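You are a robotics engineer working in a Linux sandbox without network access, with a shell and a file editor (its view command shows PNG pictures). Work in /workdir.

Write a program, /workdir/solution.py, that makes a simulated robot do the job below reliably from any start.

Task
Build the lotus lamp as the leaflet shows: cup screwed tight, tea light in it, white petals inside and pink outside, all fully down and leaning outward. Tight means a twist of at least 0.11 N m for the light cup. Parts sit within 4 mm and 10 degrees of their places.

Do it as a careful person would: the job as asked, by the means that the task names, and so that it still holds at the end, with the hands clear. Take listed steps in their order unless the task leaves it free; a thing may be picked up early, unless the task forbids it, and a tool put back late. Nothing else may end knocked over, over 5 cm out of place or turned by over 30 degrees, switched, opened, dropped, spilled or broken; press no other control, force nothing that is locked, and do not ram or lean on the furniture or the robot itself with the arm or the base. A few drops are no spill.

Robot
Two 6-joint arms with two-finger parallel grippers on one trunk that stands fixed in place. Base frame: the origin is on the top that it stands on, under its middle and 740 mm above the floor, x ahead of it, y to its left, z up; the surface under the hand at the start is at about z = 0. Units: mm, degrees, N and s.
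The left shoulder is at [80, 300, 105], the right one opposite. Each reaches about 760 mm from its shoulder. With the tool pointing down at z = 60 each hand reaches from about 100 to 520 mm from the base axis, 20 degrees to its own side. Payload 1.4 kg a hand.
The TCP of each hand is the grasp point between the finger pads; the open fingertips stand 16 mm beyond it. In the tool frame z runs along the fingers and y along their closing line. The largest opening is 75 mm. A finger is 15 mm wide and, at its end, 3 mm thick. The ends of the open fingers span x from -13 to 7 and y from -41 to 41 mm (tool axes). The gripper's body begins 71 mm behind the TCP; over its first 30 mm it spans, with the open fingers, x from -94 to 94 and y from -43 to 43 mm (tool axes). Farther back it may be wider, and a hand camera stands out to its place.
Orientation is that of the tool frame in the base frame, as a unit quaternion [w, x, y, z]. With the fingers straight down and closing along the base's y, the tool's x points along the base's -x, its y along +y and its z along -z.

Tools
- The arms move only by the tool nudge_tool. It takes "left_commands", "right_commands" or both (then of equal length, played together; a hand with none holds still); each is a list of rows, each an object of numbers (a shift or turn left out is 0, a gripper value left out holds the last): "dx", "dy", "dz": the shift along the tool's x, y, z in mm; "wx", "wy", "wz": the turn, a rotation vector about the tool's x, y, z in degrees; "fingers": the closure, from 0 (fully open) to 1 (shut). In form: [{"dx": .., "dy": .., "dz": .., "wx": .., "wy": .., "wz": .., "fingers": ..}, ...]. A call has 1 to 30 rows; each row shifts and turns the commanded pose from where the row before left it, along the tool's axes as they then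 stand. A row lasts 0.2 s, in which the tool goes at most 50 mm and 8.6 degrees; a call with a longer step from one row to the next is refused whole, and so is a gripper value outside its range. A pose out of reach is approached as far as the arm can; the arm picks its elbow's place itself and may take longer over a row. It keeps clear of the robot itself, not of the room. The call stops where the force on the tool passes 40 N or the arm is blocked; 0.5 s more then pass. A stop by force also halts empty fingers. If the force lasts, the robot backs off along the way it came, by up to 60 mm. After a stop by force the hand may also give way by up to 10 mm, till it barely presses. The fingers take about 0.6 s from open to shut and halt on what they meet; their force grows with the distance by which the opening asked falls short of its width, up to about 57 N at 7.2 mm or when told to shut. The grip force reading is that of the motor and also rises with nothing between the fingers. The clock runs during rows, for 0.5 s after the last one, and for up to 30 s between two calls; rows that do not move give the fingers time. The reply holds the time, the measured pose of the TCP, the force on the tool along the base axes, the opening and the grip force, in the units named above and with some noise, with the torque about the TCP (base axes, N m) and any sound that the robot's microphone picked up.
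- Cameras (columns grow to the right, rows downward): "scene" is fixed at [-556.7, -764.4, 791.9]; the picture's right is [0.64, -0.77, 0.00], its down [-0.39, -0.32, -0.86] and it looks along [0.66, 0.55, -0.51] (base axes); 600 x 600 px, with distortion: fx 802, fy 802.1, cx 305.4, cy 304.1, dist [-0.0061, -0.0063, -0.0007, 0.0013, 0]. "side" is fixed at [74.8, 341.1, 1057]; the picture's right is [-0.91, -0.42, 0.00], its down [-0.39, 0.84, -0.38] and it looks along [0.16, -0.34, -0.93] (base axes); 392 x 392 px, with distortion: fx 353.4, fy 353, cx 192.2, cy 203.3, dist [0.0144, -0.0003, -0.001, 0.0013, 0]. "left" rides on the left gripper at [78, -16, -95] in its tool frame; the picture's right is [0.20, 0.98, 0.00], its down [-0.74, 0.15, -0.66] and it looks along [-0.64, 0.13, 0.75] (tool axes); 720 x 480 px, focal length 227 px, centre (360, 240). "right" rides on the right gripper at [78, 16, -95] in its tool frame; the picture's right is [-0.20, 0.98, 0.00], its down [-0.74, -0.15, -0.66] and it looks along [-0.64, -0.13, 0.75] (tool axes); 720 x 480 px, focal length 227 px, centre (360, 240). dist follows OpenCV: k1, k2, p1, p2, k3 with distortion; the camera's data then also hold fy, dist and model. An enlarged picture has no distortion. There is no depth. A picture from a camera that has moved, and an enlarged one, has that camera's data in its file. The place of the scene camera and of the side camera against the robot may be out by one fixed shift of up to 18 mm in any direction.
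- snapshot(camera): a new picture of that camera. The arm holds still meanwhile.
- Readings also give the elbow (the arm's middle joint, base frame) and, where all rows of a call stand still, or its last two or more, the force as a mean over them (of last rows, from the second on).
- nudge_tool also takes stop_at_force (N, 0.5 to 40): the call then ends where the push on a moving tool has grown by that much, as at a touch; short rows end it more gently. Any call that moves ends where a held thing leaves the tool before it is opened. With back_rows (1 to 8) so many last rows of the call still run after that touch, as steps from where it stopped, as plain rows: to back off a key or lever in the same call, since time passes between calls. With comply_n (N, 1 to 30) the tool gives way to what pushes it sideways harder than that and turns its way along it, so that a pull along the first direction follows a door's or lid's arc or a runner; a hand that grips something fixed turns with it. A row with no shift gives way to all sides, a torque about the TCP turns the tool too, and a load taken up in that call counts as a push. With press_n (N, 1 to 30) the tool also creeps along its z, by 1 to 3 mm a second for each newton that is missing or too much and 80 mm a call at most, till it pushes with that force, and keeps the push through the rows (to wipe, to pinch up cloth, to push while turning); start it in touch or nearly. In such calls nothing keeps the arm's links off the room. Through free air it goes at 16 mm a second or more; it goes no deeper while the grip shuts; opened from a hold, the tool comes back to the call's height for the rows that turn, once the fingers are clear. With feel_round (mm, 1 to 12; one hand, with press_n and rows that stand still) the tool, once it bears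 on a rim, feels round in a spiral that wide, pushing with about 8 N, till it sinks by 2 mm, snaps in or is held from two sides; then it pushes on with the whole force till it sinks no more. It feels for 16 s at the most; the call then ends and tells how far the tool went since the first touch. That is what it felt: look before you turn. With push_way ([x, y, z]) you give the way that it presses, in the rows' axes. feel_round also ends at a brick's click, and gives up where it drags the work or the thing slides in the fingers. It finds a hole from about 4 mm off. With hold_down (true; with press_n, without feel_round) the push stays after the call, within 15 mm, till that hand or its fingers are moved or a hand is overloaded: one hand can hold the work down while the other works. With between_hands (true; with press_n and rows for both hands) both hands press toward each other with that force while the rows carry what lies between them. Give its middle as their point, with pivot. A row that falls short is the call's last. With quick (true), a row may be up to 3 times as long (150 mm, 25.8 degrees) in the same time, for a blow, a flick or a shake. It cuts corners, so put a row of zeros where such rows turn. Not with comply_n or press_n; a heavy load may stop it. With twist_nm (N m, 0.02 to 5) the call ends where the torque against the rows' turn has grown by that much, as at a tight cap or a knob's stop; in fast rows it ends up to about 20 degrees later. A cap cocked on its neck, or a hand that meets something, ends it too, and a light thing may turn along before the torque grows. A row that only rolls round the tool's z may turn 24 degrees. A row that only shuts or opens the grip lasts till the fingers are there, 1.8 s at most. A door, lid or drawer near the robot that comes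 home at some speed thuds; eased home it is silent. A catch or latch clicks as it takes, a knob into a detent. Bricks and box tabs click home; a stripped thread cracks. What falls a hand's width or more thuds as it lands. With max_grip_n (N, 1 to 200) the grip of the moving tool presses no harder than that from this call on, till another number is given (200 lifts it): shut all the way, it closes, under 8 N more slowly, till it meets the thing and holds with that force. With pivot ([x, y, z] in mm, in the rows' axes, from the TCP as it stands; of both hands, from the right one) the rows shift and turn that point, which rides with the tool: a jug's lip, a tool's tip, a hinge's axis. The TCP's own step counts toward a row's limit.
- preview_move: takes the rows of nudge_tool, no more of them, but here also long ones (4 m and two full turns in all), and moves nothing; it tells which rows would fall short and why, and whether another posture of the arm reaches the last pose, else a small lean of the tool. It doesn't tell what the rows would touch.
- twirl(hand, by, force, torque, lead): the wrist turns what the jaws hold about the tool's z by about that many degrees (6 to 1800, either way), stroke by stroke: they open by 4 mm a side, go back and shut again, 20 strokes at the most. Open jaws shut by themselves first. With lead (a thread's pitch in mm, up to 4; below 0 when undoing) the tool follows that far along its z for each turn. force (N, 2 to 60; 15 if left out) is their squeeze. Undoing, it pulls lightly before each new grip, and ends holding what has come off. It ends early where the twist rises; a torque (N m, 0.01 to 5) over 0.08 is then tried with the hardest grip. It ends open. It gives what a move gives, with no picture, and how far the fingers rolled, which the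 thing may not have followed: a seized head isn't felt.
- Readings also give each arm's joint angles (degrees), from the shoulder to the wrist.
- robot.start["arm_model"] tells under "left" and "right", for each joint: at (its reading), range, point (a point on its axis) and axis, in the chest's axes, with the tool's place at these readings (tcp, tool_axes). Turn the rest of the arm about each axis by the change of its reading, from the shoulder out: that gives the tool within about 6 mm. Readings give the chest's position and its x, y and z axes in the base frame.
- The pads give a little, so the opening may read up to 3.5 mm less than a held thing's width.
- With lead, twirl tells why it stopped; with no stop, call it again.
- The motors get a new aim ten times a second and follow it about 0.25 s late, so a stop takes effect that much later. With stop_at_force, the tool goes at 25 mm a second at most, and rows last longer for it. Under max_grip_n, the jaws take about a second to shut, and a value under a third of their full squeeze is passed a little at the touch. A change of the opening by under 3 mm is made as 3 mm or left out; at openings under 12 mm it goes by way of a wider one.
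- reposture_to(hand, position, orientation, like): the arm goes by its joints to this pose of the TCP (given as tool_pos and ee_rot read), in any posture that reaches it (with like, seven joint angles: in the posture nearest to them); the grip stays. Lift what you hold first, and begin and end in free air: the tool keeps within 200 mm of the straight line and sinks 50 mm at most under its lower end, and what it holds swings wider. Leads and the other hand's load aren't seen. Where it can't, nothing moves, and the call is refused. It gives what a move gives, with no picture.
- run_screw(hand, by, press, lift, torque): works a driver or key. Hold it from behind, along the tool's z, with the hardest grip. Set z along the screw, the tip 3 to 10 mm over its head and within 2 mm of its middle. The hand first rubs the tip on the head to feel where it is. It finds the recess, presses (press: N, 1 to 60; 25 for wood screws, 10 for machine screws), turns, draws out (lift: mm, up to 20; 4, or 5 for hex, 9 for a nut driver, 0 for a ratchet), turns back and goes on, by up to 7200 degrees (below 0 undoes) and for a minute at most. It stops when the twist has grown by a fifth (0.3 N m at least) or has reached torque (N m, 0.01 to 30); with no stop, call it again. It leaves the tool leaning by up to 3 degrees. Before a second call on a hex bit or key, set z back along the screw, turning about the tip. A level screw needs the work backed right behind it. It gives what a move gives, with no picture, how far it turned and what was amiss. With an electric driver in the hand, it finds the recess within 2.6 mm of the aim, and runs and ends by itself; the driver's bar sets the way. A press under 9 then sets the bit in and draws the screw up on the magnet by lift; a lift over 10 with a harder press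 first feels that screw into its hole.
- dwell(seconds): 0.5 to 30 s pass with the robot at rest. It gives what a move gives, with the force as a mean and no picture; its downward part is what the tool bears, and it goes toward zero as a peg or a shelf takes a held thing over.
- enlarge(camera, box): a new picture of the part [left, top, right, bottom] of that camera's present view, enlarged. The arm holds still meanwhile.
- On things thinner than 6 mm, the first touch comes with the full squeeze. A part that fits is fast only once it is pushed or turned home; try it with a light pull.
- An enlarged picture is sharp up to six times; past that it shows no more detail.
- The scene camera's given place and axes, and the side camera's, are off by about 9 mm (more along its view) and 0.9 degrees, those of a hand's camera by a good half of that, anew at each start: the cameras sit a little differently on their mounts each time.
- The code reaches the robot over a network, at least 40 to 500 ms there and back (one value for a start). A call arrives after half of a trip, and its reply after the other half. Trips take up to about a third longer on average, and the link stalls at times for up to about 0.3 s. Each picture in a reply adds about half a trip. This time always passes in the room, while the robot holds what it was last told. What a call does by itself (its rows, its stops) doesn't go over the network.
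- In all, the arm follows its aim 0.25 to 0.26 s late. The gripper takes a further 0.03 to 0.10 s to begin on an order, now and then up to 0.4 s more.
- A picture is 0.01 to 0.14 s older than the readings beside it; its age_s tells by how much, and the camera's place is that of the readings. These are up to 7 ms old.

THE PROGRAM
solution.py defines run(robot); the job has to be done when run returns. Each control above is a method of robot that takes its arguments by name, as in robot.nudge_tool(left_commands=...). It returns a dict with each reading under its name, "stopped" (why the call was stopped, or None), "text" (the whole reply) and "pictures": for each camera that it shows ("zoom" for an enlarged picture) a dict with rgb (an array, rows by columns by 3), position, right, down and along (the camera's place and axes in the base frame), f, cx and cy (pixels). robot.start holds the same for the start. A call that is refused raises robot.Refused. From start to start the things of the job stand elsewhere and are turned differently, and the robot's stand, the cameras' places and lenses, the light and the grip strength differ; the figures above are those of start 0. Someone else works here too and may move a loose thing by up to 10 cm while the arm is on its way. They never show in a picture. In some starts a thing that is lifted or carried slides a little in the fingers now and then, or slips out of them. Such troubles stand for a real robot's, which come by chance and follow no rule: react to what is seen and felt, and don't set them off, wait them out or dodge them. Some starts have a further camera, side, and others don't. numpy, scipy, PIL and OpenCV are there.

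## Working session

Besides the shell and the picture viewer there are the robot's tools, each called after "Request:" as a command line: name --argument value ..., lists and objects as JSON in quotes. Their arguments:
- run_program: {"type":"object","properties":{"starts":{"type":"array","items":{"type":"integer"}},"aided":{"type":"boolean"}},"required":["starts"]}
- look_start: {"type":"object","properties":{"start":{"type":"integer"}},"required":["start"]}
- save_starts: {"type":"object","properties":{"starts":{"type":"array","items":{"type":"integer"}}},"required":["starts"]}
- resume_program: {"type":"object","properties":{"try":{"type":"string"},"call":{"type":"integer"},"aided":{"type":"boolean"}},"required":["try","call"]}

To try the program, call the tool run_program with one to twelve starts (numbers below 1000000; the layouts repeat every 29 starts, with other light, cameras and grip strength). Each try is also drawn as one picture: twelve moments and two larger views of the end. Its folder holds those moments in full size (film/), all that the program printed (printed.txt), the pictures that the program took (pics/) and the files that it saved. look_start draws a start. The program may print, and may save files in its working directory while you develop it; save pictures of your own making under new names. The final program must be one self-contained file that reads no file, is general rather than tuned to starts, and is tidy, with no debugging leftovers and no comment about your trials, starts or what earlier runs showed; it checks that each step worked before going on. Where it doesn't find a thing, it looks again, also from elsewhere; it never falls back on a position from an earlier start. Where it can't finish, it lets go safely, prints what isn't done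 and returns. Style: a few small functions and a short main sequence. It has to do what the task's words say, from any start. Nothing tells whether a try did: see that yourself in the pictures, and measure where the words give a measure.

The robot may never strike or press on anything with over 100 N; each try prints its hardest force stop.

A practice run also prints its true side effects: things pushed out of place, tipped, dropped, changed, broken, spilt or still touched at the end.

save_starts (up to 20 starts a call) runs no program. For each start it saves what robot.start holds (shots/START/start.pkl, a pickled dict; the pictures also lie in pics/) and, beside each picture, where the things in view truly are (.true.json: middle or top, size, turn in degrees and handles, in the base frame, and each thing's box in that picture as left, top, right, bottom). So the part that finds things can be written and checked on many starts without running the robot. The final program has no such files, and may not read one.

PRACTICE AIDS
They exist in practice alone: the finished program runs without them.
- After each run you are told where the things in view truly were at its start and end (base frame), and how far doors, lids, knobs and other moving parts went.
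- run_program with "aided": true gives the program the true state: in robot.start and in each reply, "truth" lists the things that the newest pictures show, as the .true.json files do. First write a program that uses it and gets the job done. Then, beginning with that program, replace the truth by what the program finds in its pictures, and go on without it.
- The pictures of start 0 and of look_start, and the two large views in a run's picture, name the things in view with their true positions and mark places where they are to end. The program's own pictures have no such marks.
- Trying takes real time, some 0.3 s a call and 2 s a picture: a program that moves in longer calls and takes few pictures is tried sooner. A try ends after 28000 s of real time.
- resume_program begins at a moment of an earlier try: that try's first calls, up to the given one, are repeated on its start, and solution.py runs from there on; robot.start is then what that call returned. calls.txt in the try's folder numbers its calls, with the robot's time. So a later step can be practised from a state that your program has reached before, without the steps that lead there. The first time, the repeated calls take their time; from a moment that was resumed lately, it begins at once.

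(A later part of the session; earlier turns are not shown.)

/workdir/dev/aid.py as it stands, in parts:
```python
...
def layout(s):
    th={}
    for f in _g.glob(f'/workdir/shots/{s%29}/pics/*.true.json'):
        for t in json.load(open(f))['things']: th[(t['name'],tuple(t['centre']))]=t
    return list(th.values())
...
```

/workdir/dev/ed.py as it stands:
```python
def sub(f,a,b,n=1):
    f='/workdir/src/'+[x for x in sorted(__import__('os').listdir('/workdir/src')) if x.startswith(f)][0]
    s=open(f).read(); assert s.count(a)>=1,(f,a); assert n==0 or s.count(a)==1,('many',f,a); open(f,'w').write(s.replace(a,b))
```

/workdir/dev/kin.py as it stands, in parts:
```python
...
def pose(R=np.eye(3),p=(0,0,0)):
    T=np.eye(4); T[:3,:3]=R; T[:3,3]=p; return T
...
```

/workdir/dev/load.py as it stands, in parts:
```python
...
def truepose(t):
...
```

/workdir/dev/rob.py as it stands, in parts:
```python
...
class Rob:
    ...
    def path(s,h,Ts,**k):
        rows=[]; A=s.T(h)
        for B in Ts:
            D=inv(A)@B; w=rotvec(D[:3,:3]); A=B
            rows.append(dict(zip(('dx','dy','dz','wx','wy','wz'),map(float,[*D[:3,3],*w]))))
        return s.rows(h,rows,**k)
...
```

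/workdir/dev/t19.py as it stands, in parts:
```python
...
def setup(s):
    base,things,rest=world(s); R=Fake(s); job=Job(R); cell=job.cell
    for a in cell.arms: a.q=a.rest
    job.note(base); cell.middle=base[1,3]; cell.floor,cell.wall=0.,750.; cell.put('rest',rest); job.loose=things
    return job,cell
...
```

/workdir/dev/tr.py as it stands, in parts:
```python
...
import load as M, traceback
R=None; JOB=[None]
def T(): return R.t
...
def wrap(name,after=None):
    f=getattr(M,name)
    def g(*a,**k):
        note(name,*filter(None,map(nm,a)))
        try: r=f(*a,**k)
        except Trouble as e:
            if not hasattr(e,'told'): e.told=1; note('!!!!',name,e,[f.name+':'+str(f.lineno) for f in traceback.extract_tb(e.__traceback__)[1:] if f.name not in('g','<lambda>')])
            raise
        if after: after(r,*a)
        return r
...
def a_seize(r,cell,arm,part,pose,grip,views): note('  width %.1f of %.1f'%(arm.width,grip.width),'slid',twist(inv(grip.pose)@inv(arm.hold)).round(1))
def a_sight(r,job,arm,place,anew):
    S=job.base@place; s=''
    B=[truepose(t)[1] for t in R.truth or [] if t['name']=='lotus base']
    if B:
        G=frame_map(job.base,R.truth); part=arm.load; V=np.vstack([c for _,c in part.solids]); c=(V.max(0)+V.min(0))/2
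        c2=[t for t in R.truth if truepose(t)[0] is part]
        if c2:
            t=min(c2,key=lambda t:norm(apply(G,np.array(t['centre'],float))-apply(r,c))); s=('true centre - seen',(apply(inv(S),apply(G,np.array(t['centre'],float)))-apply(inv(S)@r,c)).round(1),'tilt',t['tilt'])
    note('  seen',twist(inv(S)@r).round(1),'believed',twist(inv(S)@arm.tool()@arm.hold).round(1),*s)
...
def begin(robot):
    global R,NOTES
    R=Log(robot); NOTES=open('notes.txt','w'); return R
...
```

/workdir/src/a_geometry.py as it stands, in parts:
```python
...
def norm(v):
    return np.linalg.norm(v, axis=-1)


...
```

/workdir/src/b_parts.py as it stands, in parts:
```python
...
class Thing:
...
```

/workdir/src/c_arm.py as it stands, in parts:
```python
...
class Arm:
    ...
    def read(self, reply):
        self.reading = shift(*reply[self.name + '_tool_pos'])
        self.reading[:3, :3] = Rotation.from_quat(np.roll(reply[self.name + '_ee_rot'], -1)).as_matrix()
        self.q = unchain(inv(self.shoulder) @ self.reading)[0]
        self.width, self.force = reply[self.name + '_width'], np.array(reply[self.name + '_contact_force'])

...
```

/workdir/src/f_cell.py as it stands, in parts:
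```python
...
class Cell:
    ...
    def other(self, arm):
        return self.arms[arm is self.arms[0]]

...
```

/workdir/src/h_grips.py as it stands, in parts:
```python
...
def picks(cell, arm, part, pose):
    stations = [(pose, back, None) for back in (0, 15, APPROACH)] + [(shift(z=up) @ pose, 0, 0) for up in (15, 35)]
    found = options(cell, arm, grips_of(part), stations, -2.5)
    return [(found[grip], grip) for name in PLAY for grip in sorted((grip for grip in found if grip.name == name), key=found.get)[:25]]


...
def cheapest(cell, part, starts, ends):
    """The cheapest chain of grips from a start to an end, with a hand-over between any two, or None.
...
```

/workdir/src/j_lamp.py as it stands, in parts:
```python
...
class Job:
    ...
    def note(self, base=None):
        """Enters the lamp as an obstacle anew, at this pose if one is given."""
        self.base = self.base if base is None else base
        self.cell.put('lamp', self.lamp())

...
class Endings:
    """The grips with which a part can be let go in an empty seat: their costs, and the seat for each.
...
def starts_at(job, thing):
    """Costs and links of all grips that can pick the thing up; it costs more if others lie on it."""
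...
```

```bash
cd /workdir; cat dev/t21.py; cat dev/hooks.py; cat dev/aid.py; cat dev/fake.py; cat solution.py; python dev/t17.py 18
```

```text
import sys; sys.path.insert(0,'/workdir/dev')
S=list(map(int,sys.argv[1:]))
from t19 import *
for s in S:
    job,cell=setup(s); base,job.loose,job.filled,arms=pickle.load(open(f'dev/ck/fail{s}.pkl','rb')); job.note(base)
    a=[d for d in arms if d['load']][0]; arm=cell.arms[a['name']=='right']; g=a['grip']; part=a['load']; E=Endings(job,part); o=cell.other(arm)
    ends=[t for (x,t) in E.costs if x is o]
    room=np.array([room_between(arm,g,t) for t in ends]); t0=time.time()
    print(s,g.name,g.pose[:3,2],len(ends),(room>6).sum(),room.max(),sum(meeting(cell,part,arm,g,o,t) is not None for t in ends),time.time()-t0)
    print(np.array([t.pose[:3,2] for t in ends]).round(1)[::5].tolist())
    t0=time.time(); c=cheapest(cell,part,[(0,(arm,g,arm))],E.costs); print(c and [(x.name,y.name) for x,y,_ in c],time.time()-t0)
# development hooks: log of calls, overlays
import load,re
from load import *
class Log:
    def __init__(s,robot): s.r=robot; s.start=robot.start; s.Refused=robot.Refused; s.truth=robot.start.get('truth'); s.f=open('log.txt','w'); s.n=0; s.t=0; s.looks=0; s.rgb=None; s.known={}
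    def say(s,*a): print(*a,file=s.f,flush=True)
    def __getattr__(s,k):
        def call(**a):
            r=getattr(s.r,k)(**a); s.n+=1; s.last=r; s.t=r.get('time',s.t)
            if r.get('truth'): s.truth=r['truth']
            if k in('snapshot','enlarge'): s.pic=list(r['pictures'].values())[0]; s.rgb=s.pic['rgb']
            else:
                h='left' if 'left_commands' in a or a.get('hand')=='left' else 'right'
                s.say(f"#{s.n} t={r['time']} {k} {h} n={len(a.get(h+'_commands',()))}",{x:y for x,y in a.items() if 'commands' not in x} or '',r[h+'_tool_pos'],'F',r[h+'_contact_force'],'M',r[h+'_moment'],'w',r[h+'_width'],r[h+'_finger_force'],'STOP '+str(r['stopped']) if r['stopped'] else '')
                extra=[l for l in r['text'].split('\n') if not re.match(r'(left|right)_[a-z_ ]*:|time:|chest',l) and 'joints allow' not in l]
                if extra: s.say('    |',' | '.join(extra)[:600])
            return r
        return call
_look=Cell.look
def look(cell,arm,*a,**k):
    v=_look(cell,arm,*a,**k); v.rgb=cell.robot.rgb; v.n=cell.robot.n; v.R=cell.robot
    cell.robot.looks+=1
    with open('views.pkl','ab') as f: pickle.dump(dict(n=v.n,k=cell.robot.looks,arm=arm.name,pic={x:y for x,y in cell.robot.pic.items() if x!='rgb'},truth=cell.robot.truth,
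        arms=[{x:getattr(b,x) for x in('reading','q','width','errors','table_tone','hold')} for b in cell.arms]),f)
    return v
Cell.look=look
_follow=Cell.follow
def follow(cell,arm,path,**k):
    r=_follow(cell,arm,path,**k); T=arm.shoulder@chain(np.array(path[-1]))[-1]
    cell.robot.say('    lag',arm.reading[:3,3]-T[:3,3],twist(arm.reading@inv(T))[3:],'q',arm.q.round(0)); return r
Cell.follow=follow
def snap(view,items,name=''):
    cv2.imwrite(f'o{view.n:03d}{name}.jpg',overlay(view,view.rgb,items))

_fit=load.fit
SNAP=[True]
def fit(shape,pose,views,*a,**k):
    f=_fit(shape,pose,views,*a,**k)
    R=getattr(views[-1],'R',None)
    if R is not None and shape is not DRUM:
        R.say('    fit',getattr(shape,'name','base'),[v.n for v in views],'moved',twist(inv(pose@shift(*shape.centre))@f.pose@shift(*shape.centre)),'share %.2f n %d'%(f.share,f.count),'shifts',norm(f.shifts).round(1))
        if SNAP[0] and shape is not BASE:
            for v,d in zip(views,f.shifts): snap(v,[(shape,shift(*d)@f.pose)])
    return f
load.fit=fit
def replay(run,which=None):
    """yields views of a run"""
    import glob
    files=[f for f in sorted(glob.glob(run+'/pics/*.png'),key=lambda f:int(f.split('/')[-1].split('_')[0])) if '/000_' not in f]
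    st=pickle.load(open('/workdir/shots/0/start.pkl','rb')); f=open(run+'/views.pkl','rb')
    while True:
        try: d=pickle.load(f)
        except EOFError: return
        if which is not None and d['n'] not in which: continue
        class R:
            start=st; n=d['n']
            def snapshot(s,camera): return dict(pictures={camera:s.pic})
        r=R(); r.pic=dict(d['pic'],rgb=cv2.imread(files[d['k']-1])[...,::-1].copy()); c=Cell(r)
        for a,x in zip(c.arms,d['arms']): a.__dict__.update(x)
        v=_look(c,c.arms[d['arm']=='right']); v.rgb=r.pic['rgb']; v.n=d['n']; v.truth=d['truth']; v.cell=c
        yield v
# development: checkpoints and a world made from the truth
from hooks import *
import copyreg,os,json,glob
def _part(n): return {p.name:p for p in (WHITE,PINK,CUP,LIGHT,DRUM,RACK)}[n]
for _c in (Part,Petal,Round,Cup): copyreg.pickle(_c,lambda p:(_part,(p.name,)))
def _obj(cls,d):
    o=getattr(load,cls).__new__(getattr(load,cls)); o.__dict__.update(d); return o
for _n in ('Arm','Grip','Thing','Fit'):
    if hasattr(load,_n): copyreg.pickle(getattr(load,_n),lambda o:(_obj,(type(o).__name__,o.__dict__)))
START=int(os.getcwd().split('start')[-1]) if 'start' in os.getcwd() else 0
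def save(cell,name,**extra):
    d={k:v for k,v in cell.__dict__.items() if k not in('robot','tree')}
    pickle.dump((d,cell.robot.n,cell.robot.known,extra),open(f'/workdir/dev/ck/{START}_{name}.pkl','wb'))
    print('checkpoint',name,'call',cell.robot.n); cell.robot.say('CHECKPOINT',name,cell.robot.n)
def restore(robot,name):
    d,n,known,extra=pickle.load(open(f'/workdir/dev/ck/{START}_{name}.pkl','rb'))
    cell=Cell.__new__(Cell); cell.__dict__.update(d); cell.robot=Log(robot); cell.robot.n=n; cell.robot.known=known; cell.put('mast',Cell.MAST)
    for a in cell.arms: a.read(robot.start)
    return cell,extra
def layout(s):
    th={}
    for f in _g.glob(f'/workdir/shots/{s%29}/pics/*.true.json'):
        for t in json.load(open(f))['things']: th[(t['name'],tuple(t['centre']))]=t
    return list(th.values())
import glob as _g
def frame_map(base,truth):
    B=truepose([t for t in truth if t['name']=='lotus base'][0])[1]
    return min((base@turn('z',72*k)@inv(B) for k in range(5)),key=lambda G:abs(twist(G)[5]))
def boxpts(t,G):
    w,h,z=t['size']; n=lambda v:int(v/5)+2
    P=np.vstack([grid(np.linspace(-w/2,w/2,n(w)),np.linspace(-h/2,h/2,n(h)),[z/2]),grid(np.linspace(-w/2,w/2,n(w)),[-h/2,h/2],np.linspace(-z/2,z/2,n(z))),grid([-w/2,w/2],np.linspace(-h/2,h/2,n(h)),np.linspace(-z/2,z/2,n(z)))])
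    return apply(G@shift(*t['centre'])@turn('z',t['yaw']),P)
def brief(R,*names):
    return [(t['name'][-5:],t['centre'],t['yaw'],t['tilt']) for t in R.truth if any(n in t['name'] for n in names)]
def rel(R,seat,G=None):
    """true pose of the petal nearest to a seat, in the true seat's frame"""
    R.snapshot(camera='side') if 'side' in R.cams else R.snapshot(camera='scene')
    B=[truepose(t)[1] for t in R.truth if t['name']=='lotus base']
    c=[t for t in R.truth if t['name']=='lotus petal']
    if not c or not B: return None
    t=min(c,key=lambda t:norm(np.array(t['centre'])-seat[:3,3]-[0,0,50])); part,P=truepose(t)
    S=B[0]@part.slots@shift(z=-SLOT_DEPTH); S=S[norm(S[:,:3,3]-seat[:3,3]).argmin()]
    V=np.vstack([c for _,c in part.solids]); c=(V.max(0)+V.min(0))/2
    return 'centre off',(apply(inv(S),np.array(t['centre']))-c).round(1).tolist(),'yaw',round((t['yaw']-twist(S)[5]+180)%360-180),'tilt',t['tilt']
Log.cams=('side',)
from load import *
class Fake:
    """kinematics only"""
    Refused=ValueError
    def __init__(s,n):
        s.start=pickle.load(open(f'/workdir/shots/{n}/start.pkl','rb')); s.T={}; s.w={}; s.t=0; s.n=0
        for h in('left','right'): s.T[h]=Arm(h,s.start).reading; s.w[h]=75.
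    def reply(s):
        r=dict(stopped=None,time=s.t,text='')
        for h,T in s.T.items():
            r[h+'_tool_pos']=T[:3,3].copy(); r[h+'_ee_rot']=np.roll(Rotation.from_matrix(T[:3,:3]).as_quat(),1); r[h+'_width']=s.w[h]; r[h+'_contact_force']=[0,0,0]
        return r
    def nudge_tool(s,**a):
        s.n+=1
        for h in s.T:
            rows=a.get(h+'_commands',()); assert len(rows)<=30
            for r in rows:
                x=np.array([r.get(k,0.) for k in('dx','dy','dz','wx','wy','wz')]); assert norm(x[:3])<=50 and norm(x[3:])<=8.6,x
                s.T[h]=s.T[h]@motion(x); s.t+=.2
                if 'fingers' in r: s.w[h]=75*(1-r['fingers'])
        s.t+=.5
        return s.reply()
    def say(s,*a): pass
    known={}
import sys
sys.path.insert(0,'/workdir/dev')
import tr
def run(robot):
    tr.M.run(tr.begin(robot))
18 [397.  -1.] Rw>0:4 [l135] Rw !! the tea light cannot be seated as it is held ['<module>', 'fit_part'] left{0: 40} right{0: 40} cpu 7 sim 52 calls 28 rss 172
```

```bash
cd /workdir; cat > dev/t22.py <<'E'
import sys; sys.path.insert(0,'/workdir/dev')
from t19 import *
s=18
job,cell=setup(s); base,job.loose,job.filled,arms=pickle.load(open(f'dev/ck/fail{s}.pkl','rb')); job.note(base)
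a=[d for d in arms if d['load']][0]; arm=cell.arms[a['name']=='right']; g=a['grip']; part=a['load']; E=Endings(job,part); o=cell.other(arm)
print(g.pose.round(2), len(E.costs))
for x in cell.arms: print(x.name, sorted({tuple(t.pose[:3,2].round(1)[2:]) for (y,t) in E.costs if y is x}))
L=layout(s); print([(t['name'],t['centre'],t['tilt']) for t in L if 'tea' in t['name']])
th=[Thing(*truepose(t)) for t in L if 'tea' in t['name']][0]
job.loose.append(th)
st=starts_at(job,th); print([(round(c,1),l[0].name,round(l[1].pose[2,2],2)) for c,l in st])
print(cheapest(cell,part,st,E.costs))
E
python dev/t22.py; cat dev/t19.py
```

```text
[[-0.71  0.71 -0.   -0.28]
 [ 0.71  0.71  0.    0.28]
 [ 0.    0.   -1.   29.  ]
 [ 0.    0.    0.    1.  ]] 272
left [(np.float64(-1.0),), (np.float64(-0.9),), (np.float64(-0.8),), (np.float64(-0.5),)]
right [(np.float64(-1.0),), (np.float64(-0.9),), (np.float64(-0.8),), (np.float64(-0.5),)]
[('battery tea light', [261.0, -30.0, 23.0], 0)]
[(np.float64(1.9), 'left', np.float64(-1.0)), (np.float64(1.9), 'left', np.float64(-1.0)), (np.float64(1.9), 'left', np.float64(-1.0)), (np.float64(1.9), 'left', np.float64(-1.0)), (np.float64(2.0), 'left', np.float64(-1.0)), (np.float64(2.0), 'left', np.float64(-1.0)), (np.float64(2.0), 'left', np.float64(-1.0)), (np.float64(2.0), 'left', np.float64(-1.0)), (np.float64(2.1), 'left', np.float64(-1.0)), (np.float64(2.1), 'left', np.float64(-1.0)), (np.float64(2.1), 'left', np.float64(-1.0)), (np.float64(2.1), 'left', np.float64(-1.0)), (np.float64(2.1), 'left', np.float64(-1.0)), (np.float64(2.1), 'left', np.float64(-1.0)), (np.float64(2.3), 'left', np.float64(-1.0)), (np.float64(2.8), 'left', np.float64(-0.98)), (np.float64(2.8), 'left', np.float64(-0.98)), (np.float64(2.8), 'left', np.float64(-0.98)), (np.float64(2.8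), 'left', np.float64(-0.98)), (np.float64(2.8), 'left', np.float64(-0.98)), (np.float64(2.8), 'left', np.float64(-0.98)), (np.float64(2.8), 'left', np.float64(-0.98)), (np.float64(2.8), 'left', np.float64(-0.98)), (np.float64(2.8), 'left', np.float64(-0.98)), (np.float64(2.8), 'left', np.float64(-0.98)), (np.float64(1.9), 'right', np.float64(-1.0)), (np.float64(1.9), 'right', np.float64(-1.0)), (np.float64(1.9), 'right', np.float64(-1.0)), (np.float64(1.9), 'right', np.float64(-1.0)), (np.float64(1.9), 'right', np.float64(-1.0)), (np.float64(1.9), 'right', np.float64(-1.0)), (np.float64(1.9), 'right', np.float64(-1.0)), (np.float64(1.9), 'right', np.float64(-1.0)), (np.float64(1.9), 'right', np.float64(-1.0)), (np.float64(1.9), 'right', np.float64(-1.0)), (np.float64(1.9), 'right', np.float64(-1.0)), (np.float64(1.9), 'right', np.float64(-1.0)), (np.float64(1.9), 'right', np.float64(-1.0)), (np.float64(2.1), 'right', np.float64(-1.0)), (np.float64(2.1), 'right', np.float64(-1.0)), (np.float64(2.2), 'right', np.float64(-1.0)), (np.float64(2.7), 'right', np.float64(-0.98)), (np.float64(2.7), 'right', np.float64(-0.98)), (np.float64(2.7), 'right', np.float64(-0.98)), (np.float64(2.7), 'right', np.float64(-0.98)), (np.float64(2.7), 'right', np.float64(-0.98)), (np.float64(2.8), 'right', np.float64(-0.98)), (np.float64(2.8), 'right', np.float64(-0.98)), (np.float64(2.8), 'right', np.float64(-0.98)), (np.float64(2.8), 'right', np.float64(-0.98))]
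None
import sys; sys.path.insert(0,'/workdir/dev')
sys.argv=sys.argv[:1]
from t17 import *
NAMES=[n for i in range(104) for n,s in LUMPS.items() if i in range(104)[s]]
def setup(s):
    base,things,rest=world(s); R=Fake(s); job=Job(R); cell=job.cell
    for a in cell.arms: a.q=a.rest
    job.note(base); cell.middle=base[1,3]; cell.floor,cell.wall=0.,750.; cell.put('rest',rest); job.loose=things
    return job,cell
if __name__=='__main__':
  for s in range(29):
    job,cell=setup(s)
    for t in job.loose:
        if not isinstance(t.part,Petal): continue
        st=starts_at(job,t); cell.put(t,None)
        best=min([c for c,l in st],default=99)
        if best>7.5:
            P=t.pose; c=t.part.half(t.part.STATIONS,[1]).reshape(2,-1,3).mean(0)
            print(s,t.part.name,apply(P,t.part.centre).round(),'yaw',round(np.degrees(np.arctan2(P[1,2],P[0,2]))),'tab z',apply(P,(0,0,12))[2].round(1),'edges z',apply(P,c)[:,2].round(0),'low',t.skin()[:,2].min().round(1),'best %.1f'%best,dict(collections.Counter(l[0].name[0]+l[1].name[0] for c,l in st)))
```

```bash
cd /workdir; cat dev/ed.py; python - <<'E'
import sys; sys.path.insert(0,'dev')
from ed import sub
sub('h',"""    return [(found[grip], grip) for name in PLAY for grip in sorted((grip for grip in found if grip.name == name), key=found.get)[:25]]
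""","""    return [(found[grip], grip) for name, most in (('wall', None), ('tab', 25), ('blade', 25))
            for grip in sorted((grip for grip in found if grip.name == name), key=found.get)[:most]]
""")
s=open('dev/tr.py').read()
s=s.replace("""def a_sight(r,job,arm,place,anew):
    S=job.base@place; s=''""","""def a_sight(r,job,arm,anew):
    P=job.base@arm.load.seats; S=P[norm(P[:,:2,3]-r[:2,3]).argmin()]; s=''""")
open('dev/tr.py','w').write(s)
E
(python dev/t17.py 18 0 1 2 4 5 6 9 10 13 > /tmp/a.txt 2>&1 &  python dev/t17.py 14 16 17 20 21 22 23 25 27 28 > /tmp/b.txt 2>&1; wait); cat /tmp/a.txt /tmp/b.txt
```

```text
def sub(f,a,b,n=1):
    f='/workdir/src/'+[x for x in sorted(__import__('os').listdir('/workdir/src')) if x.startswith(f)][0]
    s=open(f).read(); assert s.count(a)>=1,(f,a); assert n==0 or s.count(a)==1,('many',f,a); open(f,'w').write(s.replace(a,b))
18 [397.  -1.] Lw>0:4 [l135] Rw>0:5 RtLb>1:2 RtLb>3:2 RtLb>0:2 LtRb>2:5 RbLtRb>4:3 LtRb>0:2 LtRb>4:2 RtLb>2:2 LtRb>3:2 LtRb>1:6 cpu 26 sim 676 calls 337 rss 223
0 [387.   7.] Lw>0:3 [l145] Lw>0:5 RtLb>4:2 RtLb>1:2 RtLb>0:3 RtLb>3:2 RbLtRb>2:3 LtRb>2:2 LtRb>3:3 LtRb>1:2 LtRb>0:3 LbRtLb>4:3 cpu 30 sim 699 calls 342 rss 223
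1 [408. 181.] Lw>0:3 [l195] Lw>0:4 Rb>2:2 RtLb>1:2 RtLb>4:2 RtLb>3:3 LtRb>0:4 RtLb>1:3 LtRb>0:2 LtRb>4:2 LtRb>3:3 Lb>2:4 cpu 27 sim 598 calls 303 rss 226
2 [429. 104.] Lw>0:3 [l165] Lw>0:4 Rb>2:2 RtLb>4:2 RtLb>1:2 RtLb>3:3 LtRb>0:4 Lb>1:4 LtRb>0:3 LtRb>4:2 LtRb>3:3 LbRtLb>2:2 cpu 30 sim 631 calls 315 rss 226
4 [424. -90.] Rw>0:4 [r160] Rw>0:4 Rb>1:3 RtLb>3:2 RtLb>0:3 RtLb>4:4 RbLtRb>2:5 LtRb>1:5 RtLb>2:2 LtRb>4:2 LtRb>0:2 LbRtLb>3:2 cpu 32 sim 657 calls 335 rss 226
5 [438. 223.] Lw>0:3 [l195] Lw>0:5 RtLb>2:2 RtLb>0:2 RtLb>3:3 LtRb>1:3 RtLb>4:6 LtRb>1:2 LtRb>0:2 LbRtLb>2:3 LbRtLb>3:3 LbRtLb>4:2 cpu 28 sim 757 calls 359 rss 226
6 [377.  -5.] Rw>0:3 [l150] Rw>0:4 RtLb>4:2 RtLb>0:2 RtLb>2:2 Lb>3:5 RtLb>1:5 Lb>0:3 Lb>3:3 LtRb>4:2 LtRb>2:2 LbRtLb>1:2 cpu 28 sim 606 calls 304 rss 228
9 [402.  88.] Lw>0:3 [l180] Lw>0:4 RtLb>1:2 RtLb>3:2 LtRb>0:3 RtLb>2:5 LtRb>4:3 Lb>1:3 Lb>2:3 LtRb>0:2 LtRb>4:2 LtRb>3:2 cpu 29 sim 595 calls 304 rss 228
10 [340.  26.] Lw>0:3 [l195] Lw>0:4 Rb>1:2 RtLb>4:2 RtLb>0:4 RtLb>2:3 LtRb>3:3 Lb>0:3 Lb>4:3 LtRb>3:2 LtRb>2:2 LbRtLb>1:2 cpu 31 sim 603 calls 304 rss 239
13 [432.  93.] Lw>0:3 [l150] Lw>0:4 Rb>1:2 RtLb>4:2 RtLb>0:5 RtLb>2:2 Rb>3:4 Lb>0:4 LtRb>4:3 LtRb>3:2 LtRb>2:2 LbRtLb>1:2 cpu 28 sim 626 calls 308 rss 239
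14 [396.  13.] Lw>0:4 [l150] Lw>0:4 Rb>3:3 LtRb>2:2 RtLb>0:2 RtLb>1:5 Rb>4:5 LtRb>0:2 RtLb>2:2 LtRb>1:5 LtRb>4:2 LtRb>3:3 cpu 27 sim 603 calls 307 rss 214
16 [365. -23.] Rw>0:4 [r170] Rw>0:4 Rb>3:4 RtLb>0:2 RtLb>1:2 Rb>4:5 RtLb>2:5 Lb>1:5 LtRb>0:2 RtLb>2:2 LtRb>4:2 LtRb>3:2 cpu 30 sim 589 calls 295 rss 220
17 [421. 110.] Lw>0:4 [l180] Lw>0:5 RtLb>4:2 RtLb>1:2 RtLb>3:2 RtLb>2:3 RtLb>0:5 Lb>4:3 LtRb>2:2 RtLb>0:2 Lb>3:4 LtRb>1:2 cpu 29 sim 611 calls 306 rss 228
20 [411.  10.] Lw>0:4 [l135] Lw>0:5 RtLb>1:2 RtLb>3:2 LtRb>2:5 RtLb>0:2 RtLb>4:3 LtRb>0:2 RtLb>2:2 LtRb>4:2 LtRb>1:5 LtRb>3:3 cpu 25 sim 656 calls 326 rss 250
21 [392. 200.] Lw>0:3 [l195] Lw>0:4 Rb>2:3 RtLb>1:2 RtLb>4:2 LtRb>0:3 Lb>3:6 LtRb>0:2 LtRb>4:2 LbRtLb>1:3 LtRb>3:3 LbRtLb>2:2 cpu 30 sim 687 calls 328 rss 250
22 [403.  -9.] Lw>0:4 [l130] Rw>0:5 LtRb>2:2 RtLb>0:2 RtLb>1:5 RtLb>3:2 RtLb>4:4 Lb>2:4 LtRb>0:2 LtRb>4:2 LtRb>3:2 LbRtLb>1:5 cpu 27 sim 647 calls 326 rss 250
23 [395. 210.] Lw>0:2 [l195] Lw>0:3 Lb>1:2 RtLb>4:2 RtLb>2:2 RtLb>3:3 LtRb>0:3 Lb>1:3 LtRb>0:2 LtRb>4:2 LbRtLb>2:2 LbRtLb>3:2 cpu 28 sim 671 calls 324 rss 250
25 [380. 107.] Lw>0:3 [l195] Rw>0:6 RtLb>1:2 RtLb>3:2 RtLb>2:5 LtRb>0:2 RtLb>4:3 Lb>1:3 LtRb>0:2 RtLb>3:2 LtRb>4:2 LbRtLb>2:2 cpu 30 sim 667 calls 329 rss 250
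27 [392.   0.] Rw>0:4 [l140] Rw>0:4 LtRb>2:2 RtLb>0:2 RtLb>1:5 RtLb>3:2 RtLb>4:4 LtRb>0:2 RtLb>2:2 LtRb>4:2 RtLb>3:2 LbRtLb>1:5 cpu 28 sim 640 calls 334 rss 250
28 [391.  19.] Rw>0:4 [l155] Lw>0:5 RtLb>4:2 RtLb>0:2 RtLb>2:2 Lb>3:5 RbLtRb>1:5 RtLb>0:3 RtLb>1:2 LtRb>3:2 LtRb>4:3 LbRtLb>2:2 cpu 27 sim 646 calls 334 rss 250
```

```bash
cd /workdir; python - <<'E'
s=open('dev/tr.py').read()
s=s.replace("""    def g(*a,**k):
        note(""","""    def g(*a,**k):
        if R.t>LIMIT[0]: note('time limit'); raise SystemExit
        note(""").replace("R=None; JOB=[None]","R=None; JOB=[None]; LIMIT=[1e9]")
open('dev/tr.py','w').write(s)
open('solution.py','w').write("""import sys
sys.path.insert(0,'/workdir/dev')
import tr
def run(robot):
    tr.LIMIT[0]=1100
    try: tr.M.run(tr.begin(robot))
    except SystemExit: pass
""")
E
cd /tmp && python -c "
import sys; sys.path.insert(0,'/workdir/dev'); import tr"; free -m; df -h /workdir | tail -1; du -sh /workdir
```

```text
               total        used        free      shared  buff/cache   available
Mem:            3984         399        3416          13         392        3585
Swap:              0           0           0
/dev/vda        252G  2.6G   79G   4% /
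1.2G	/workdir
```

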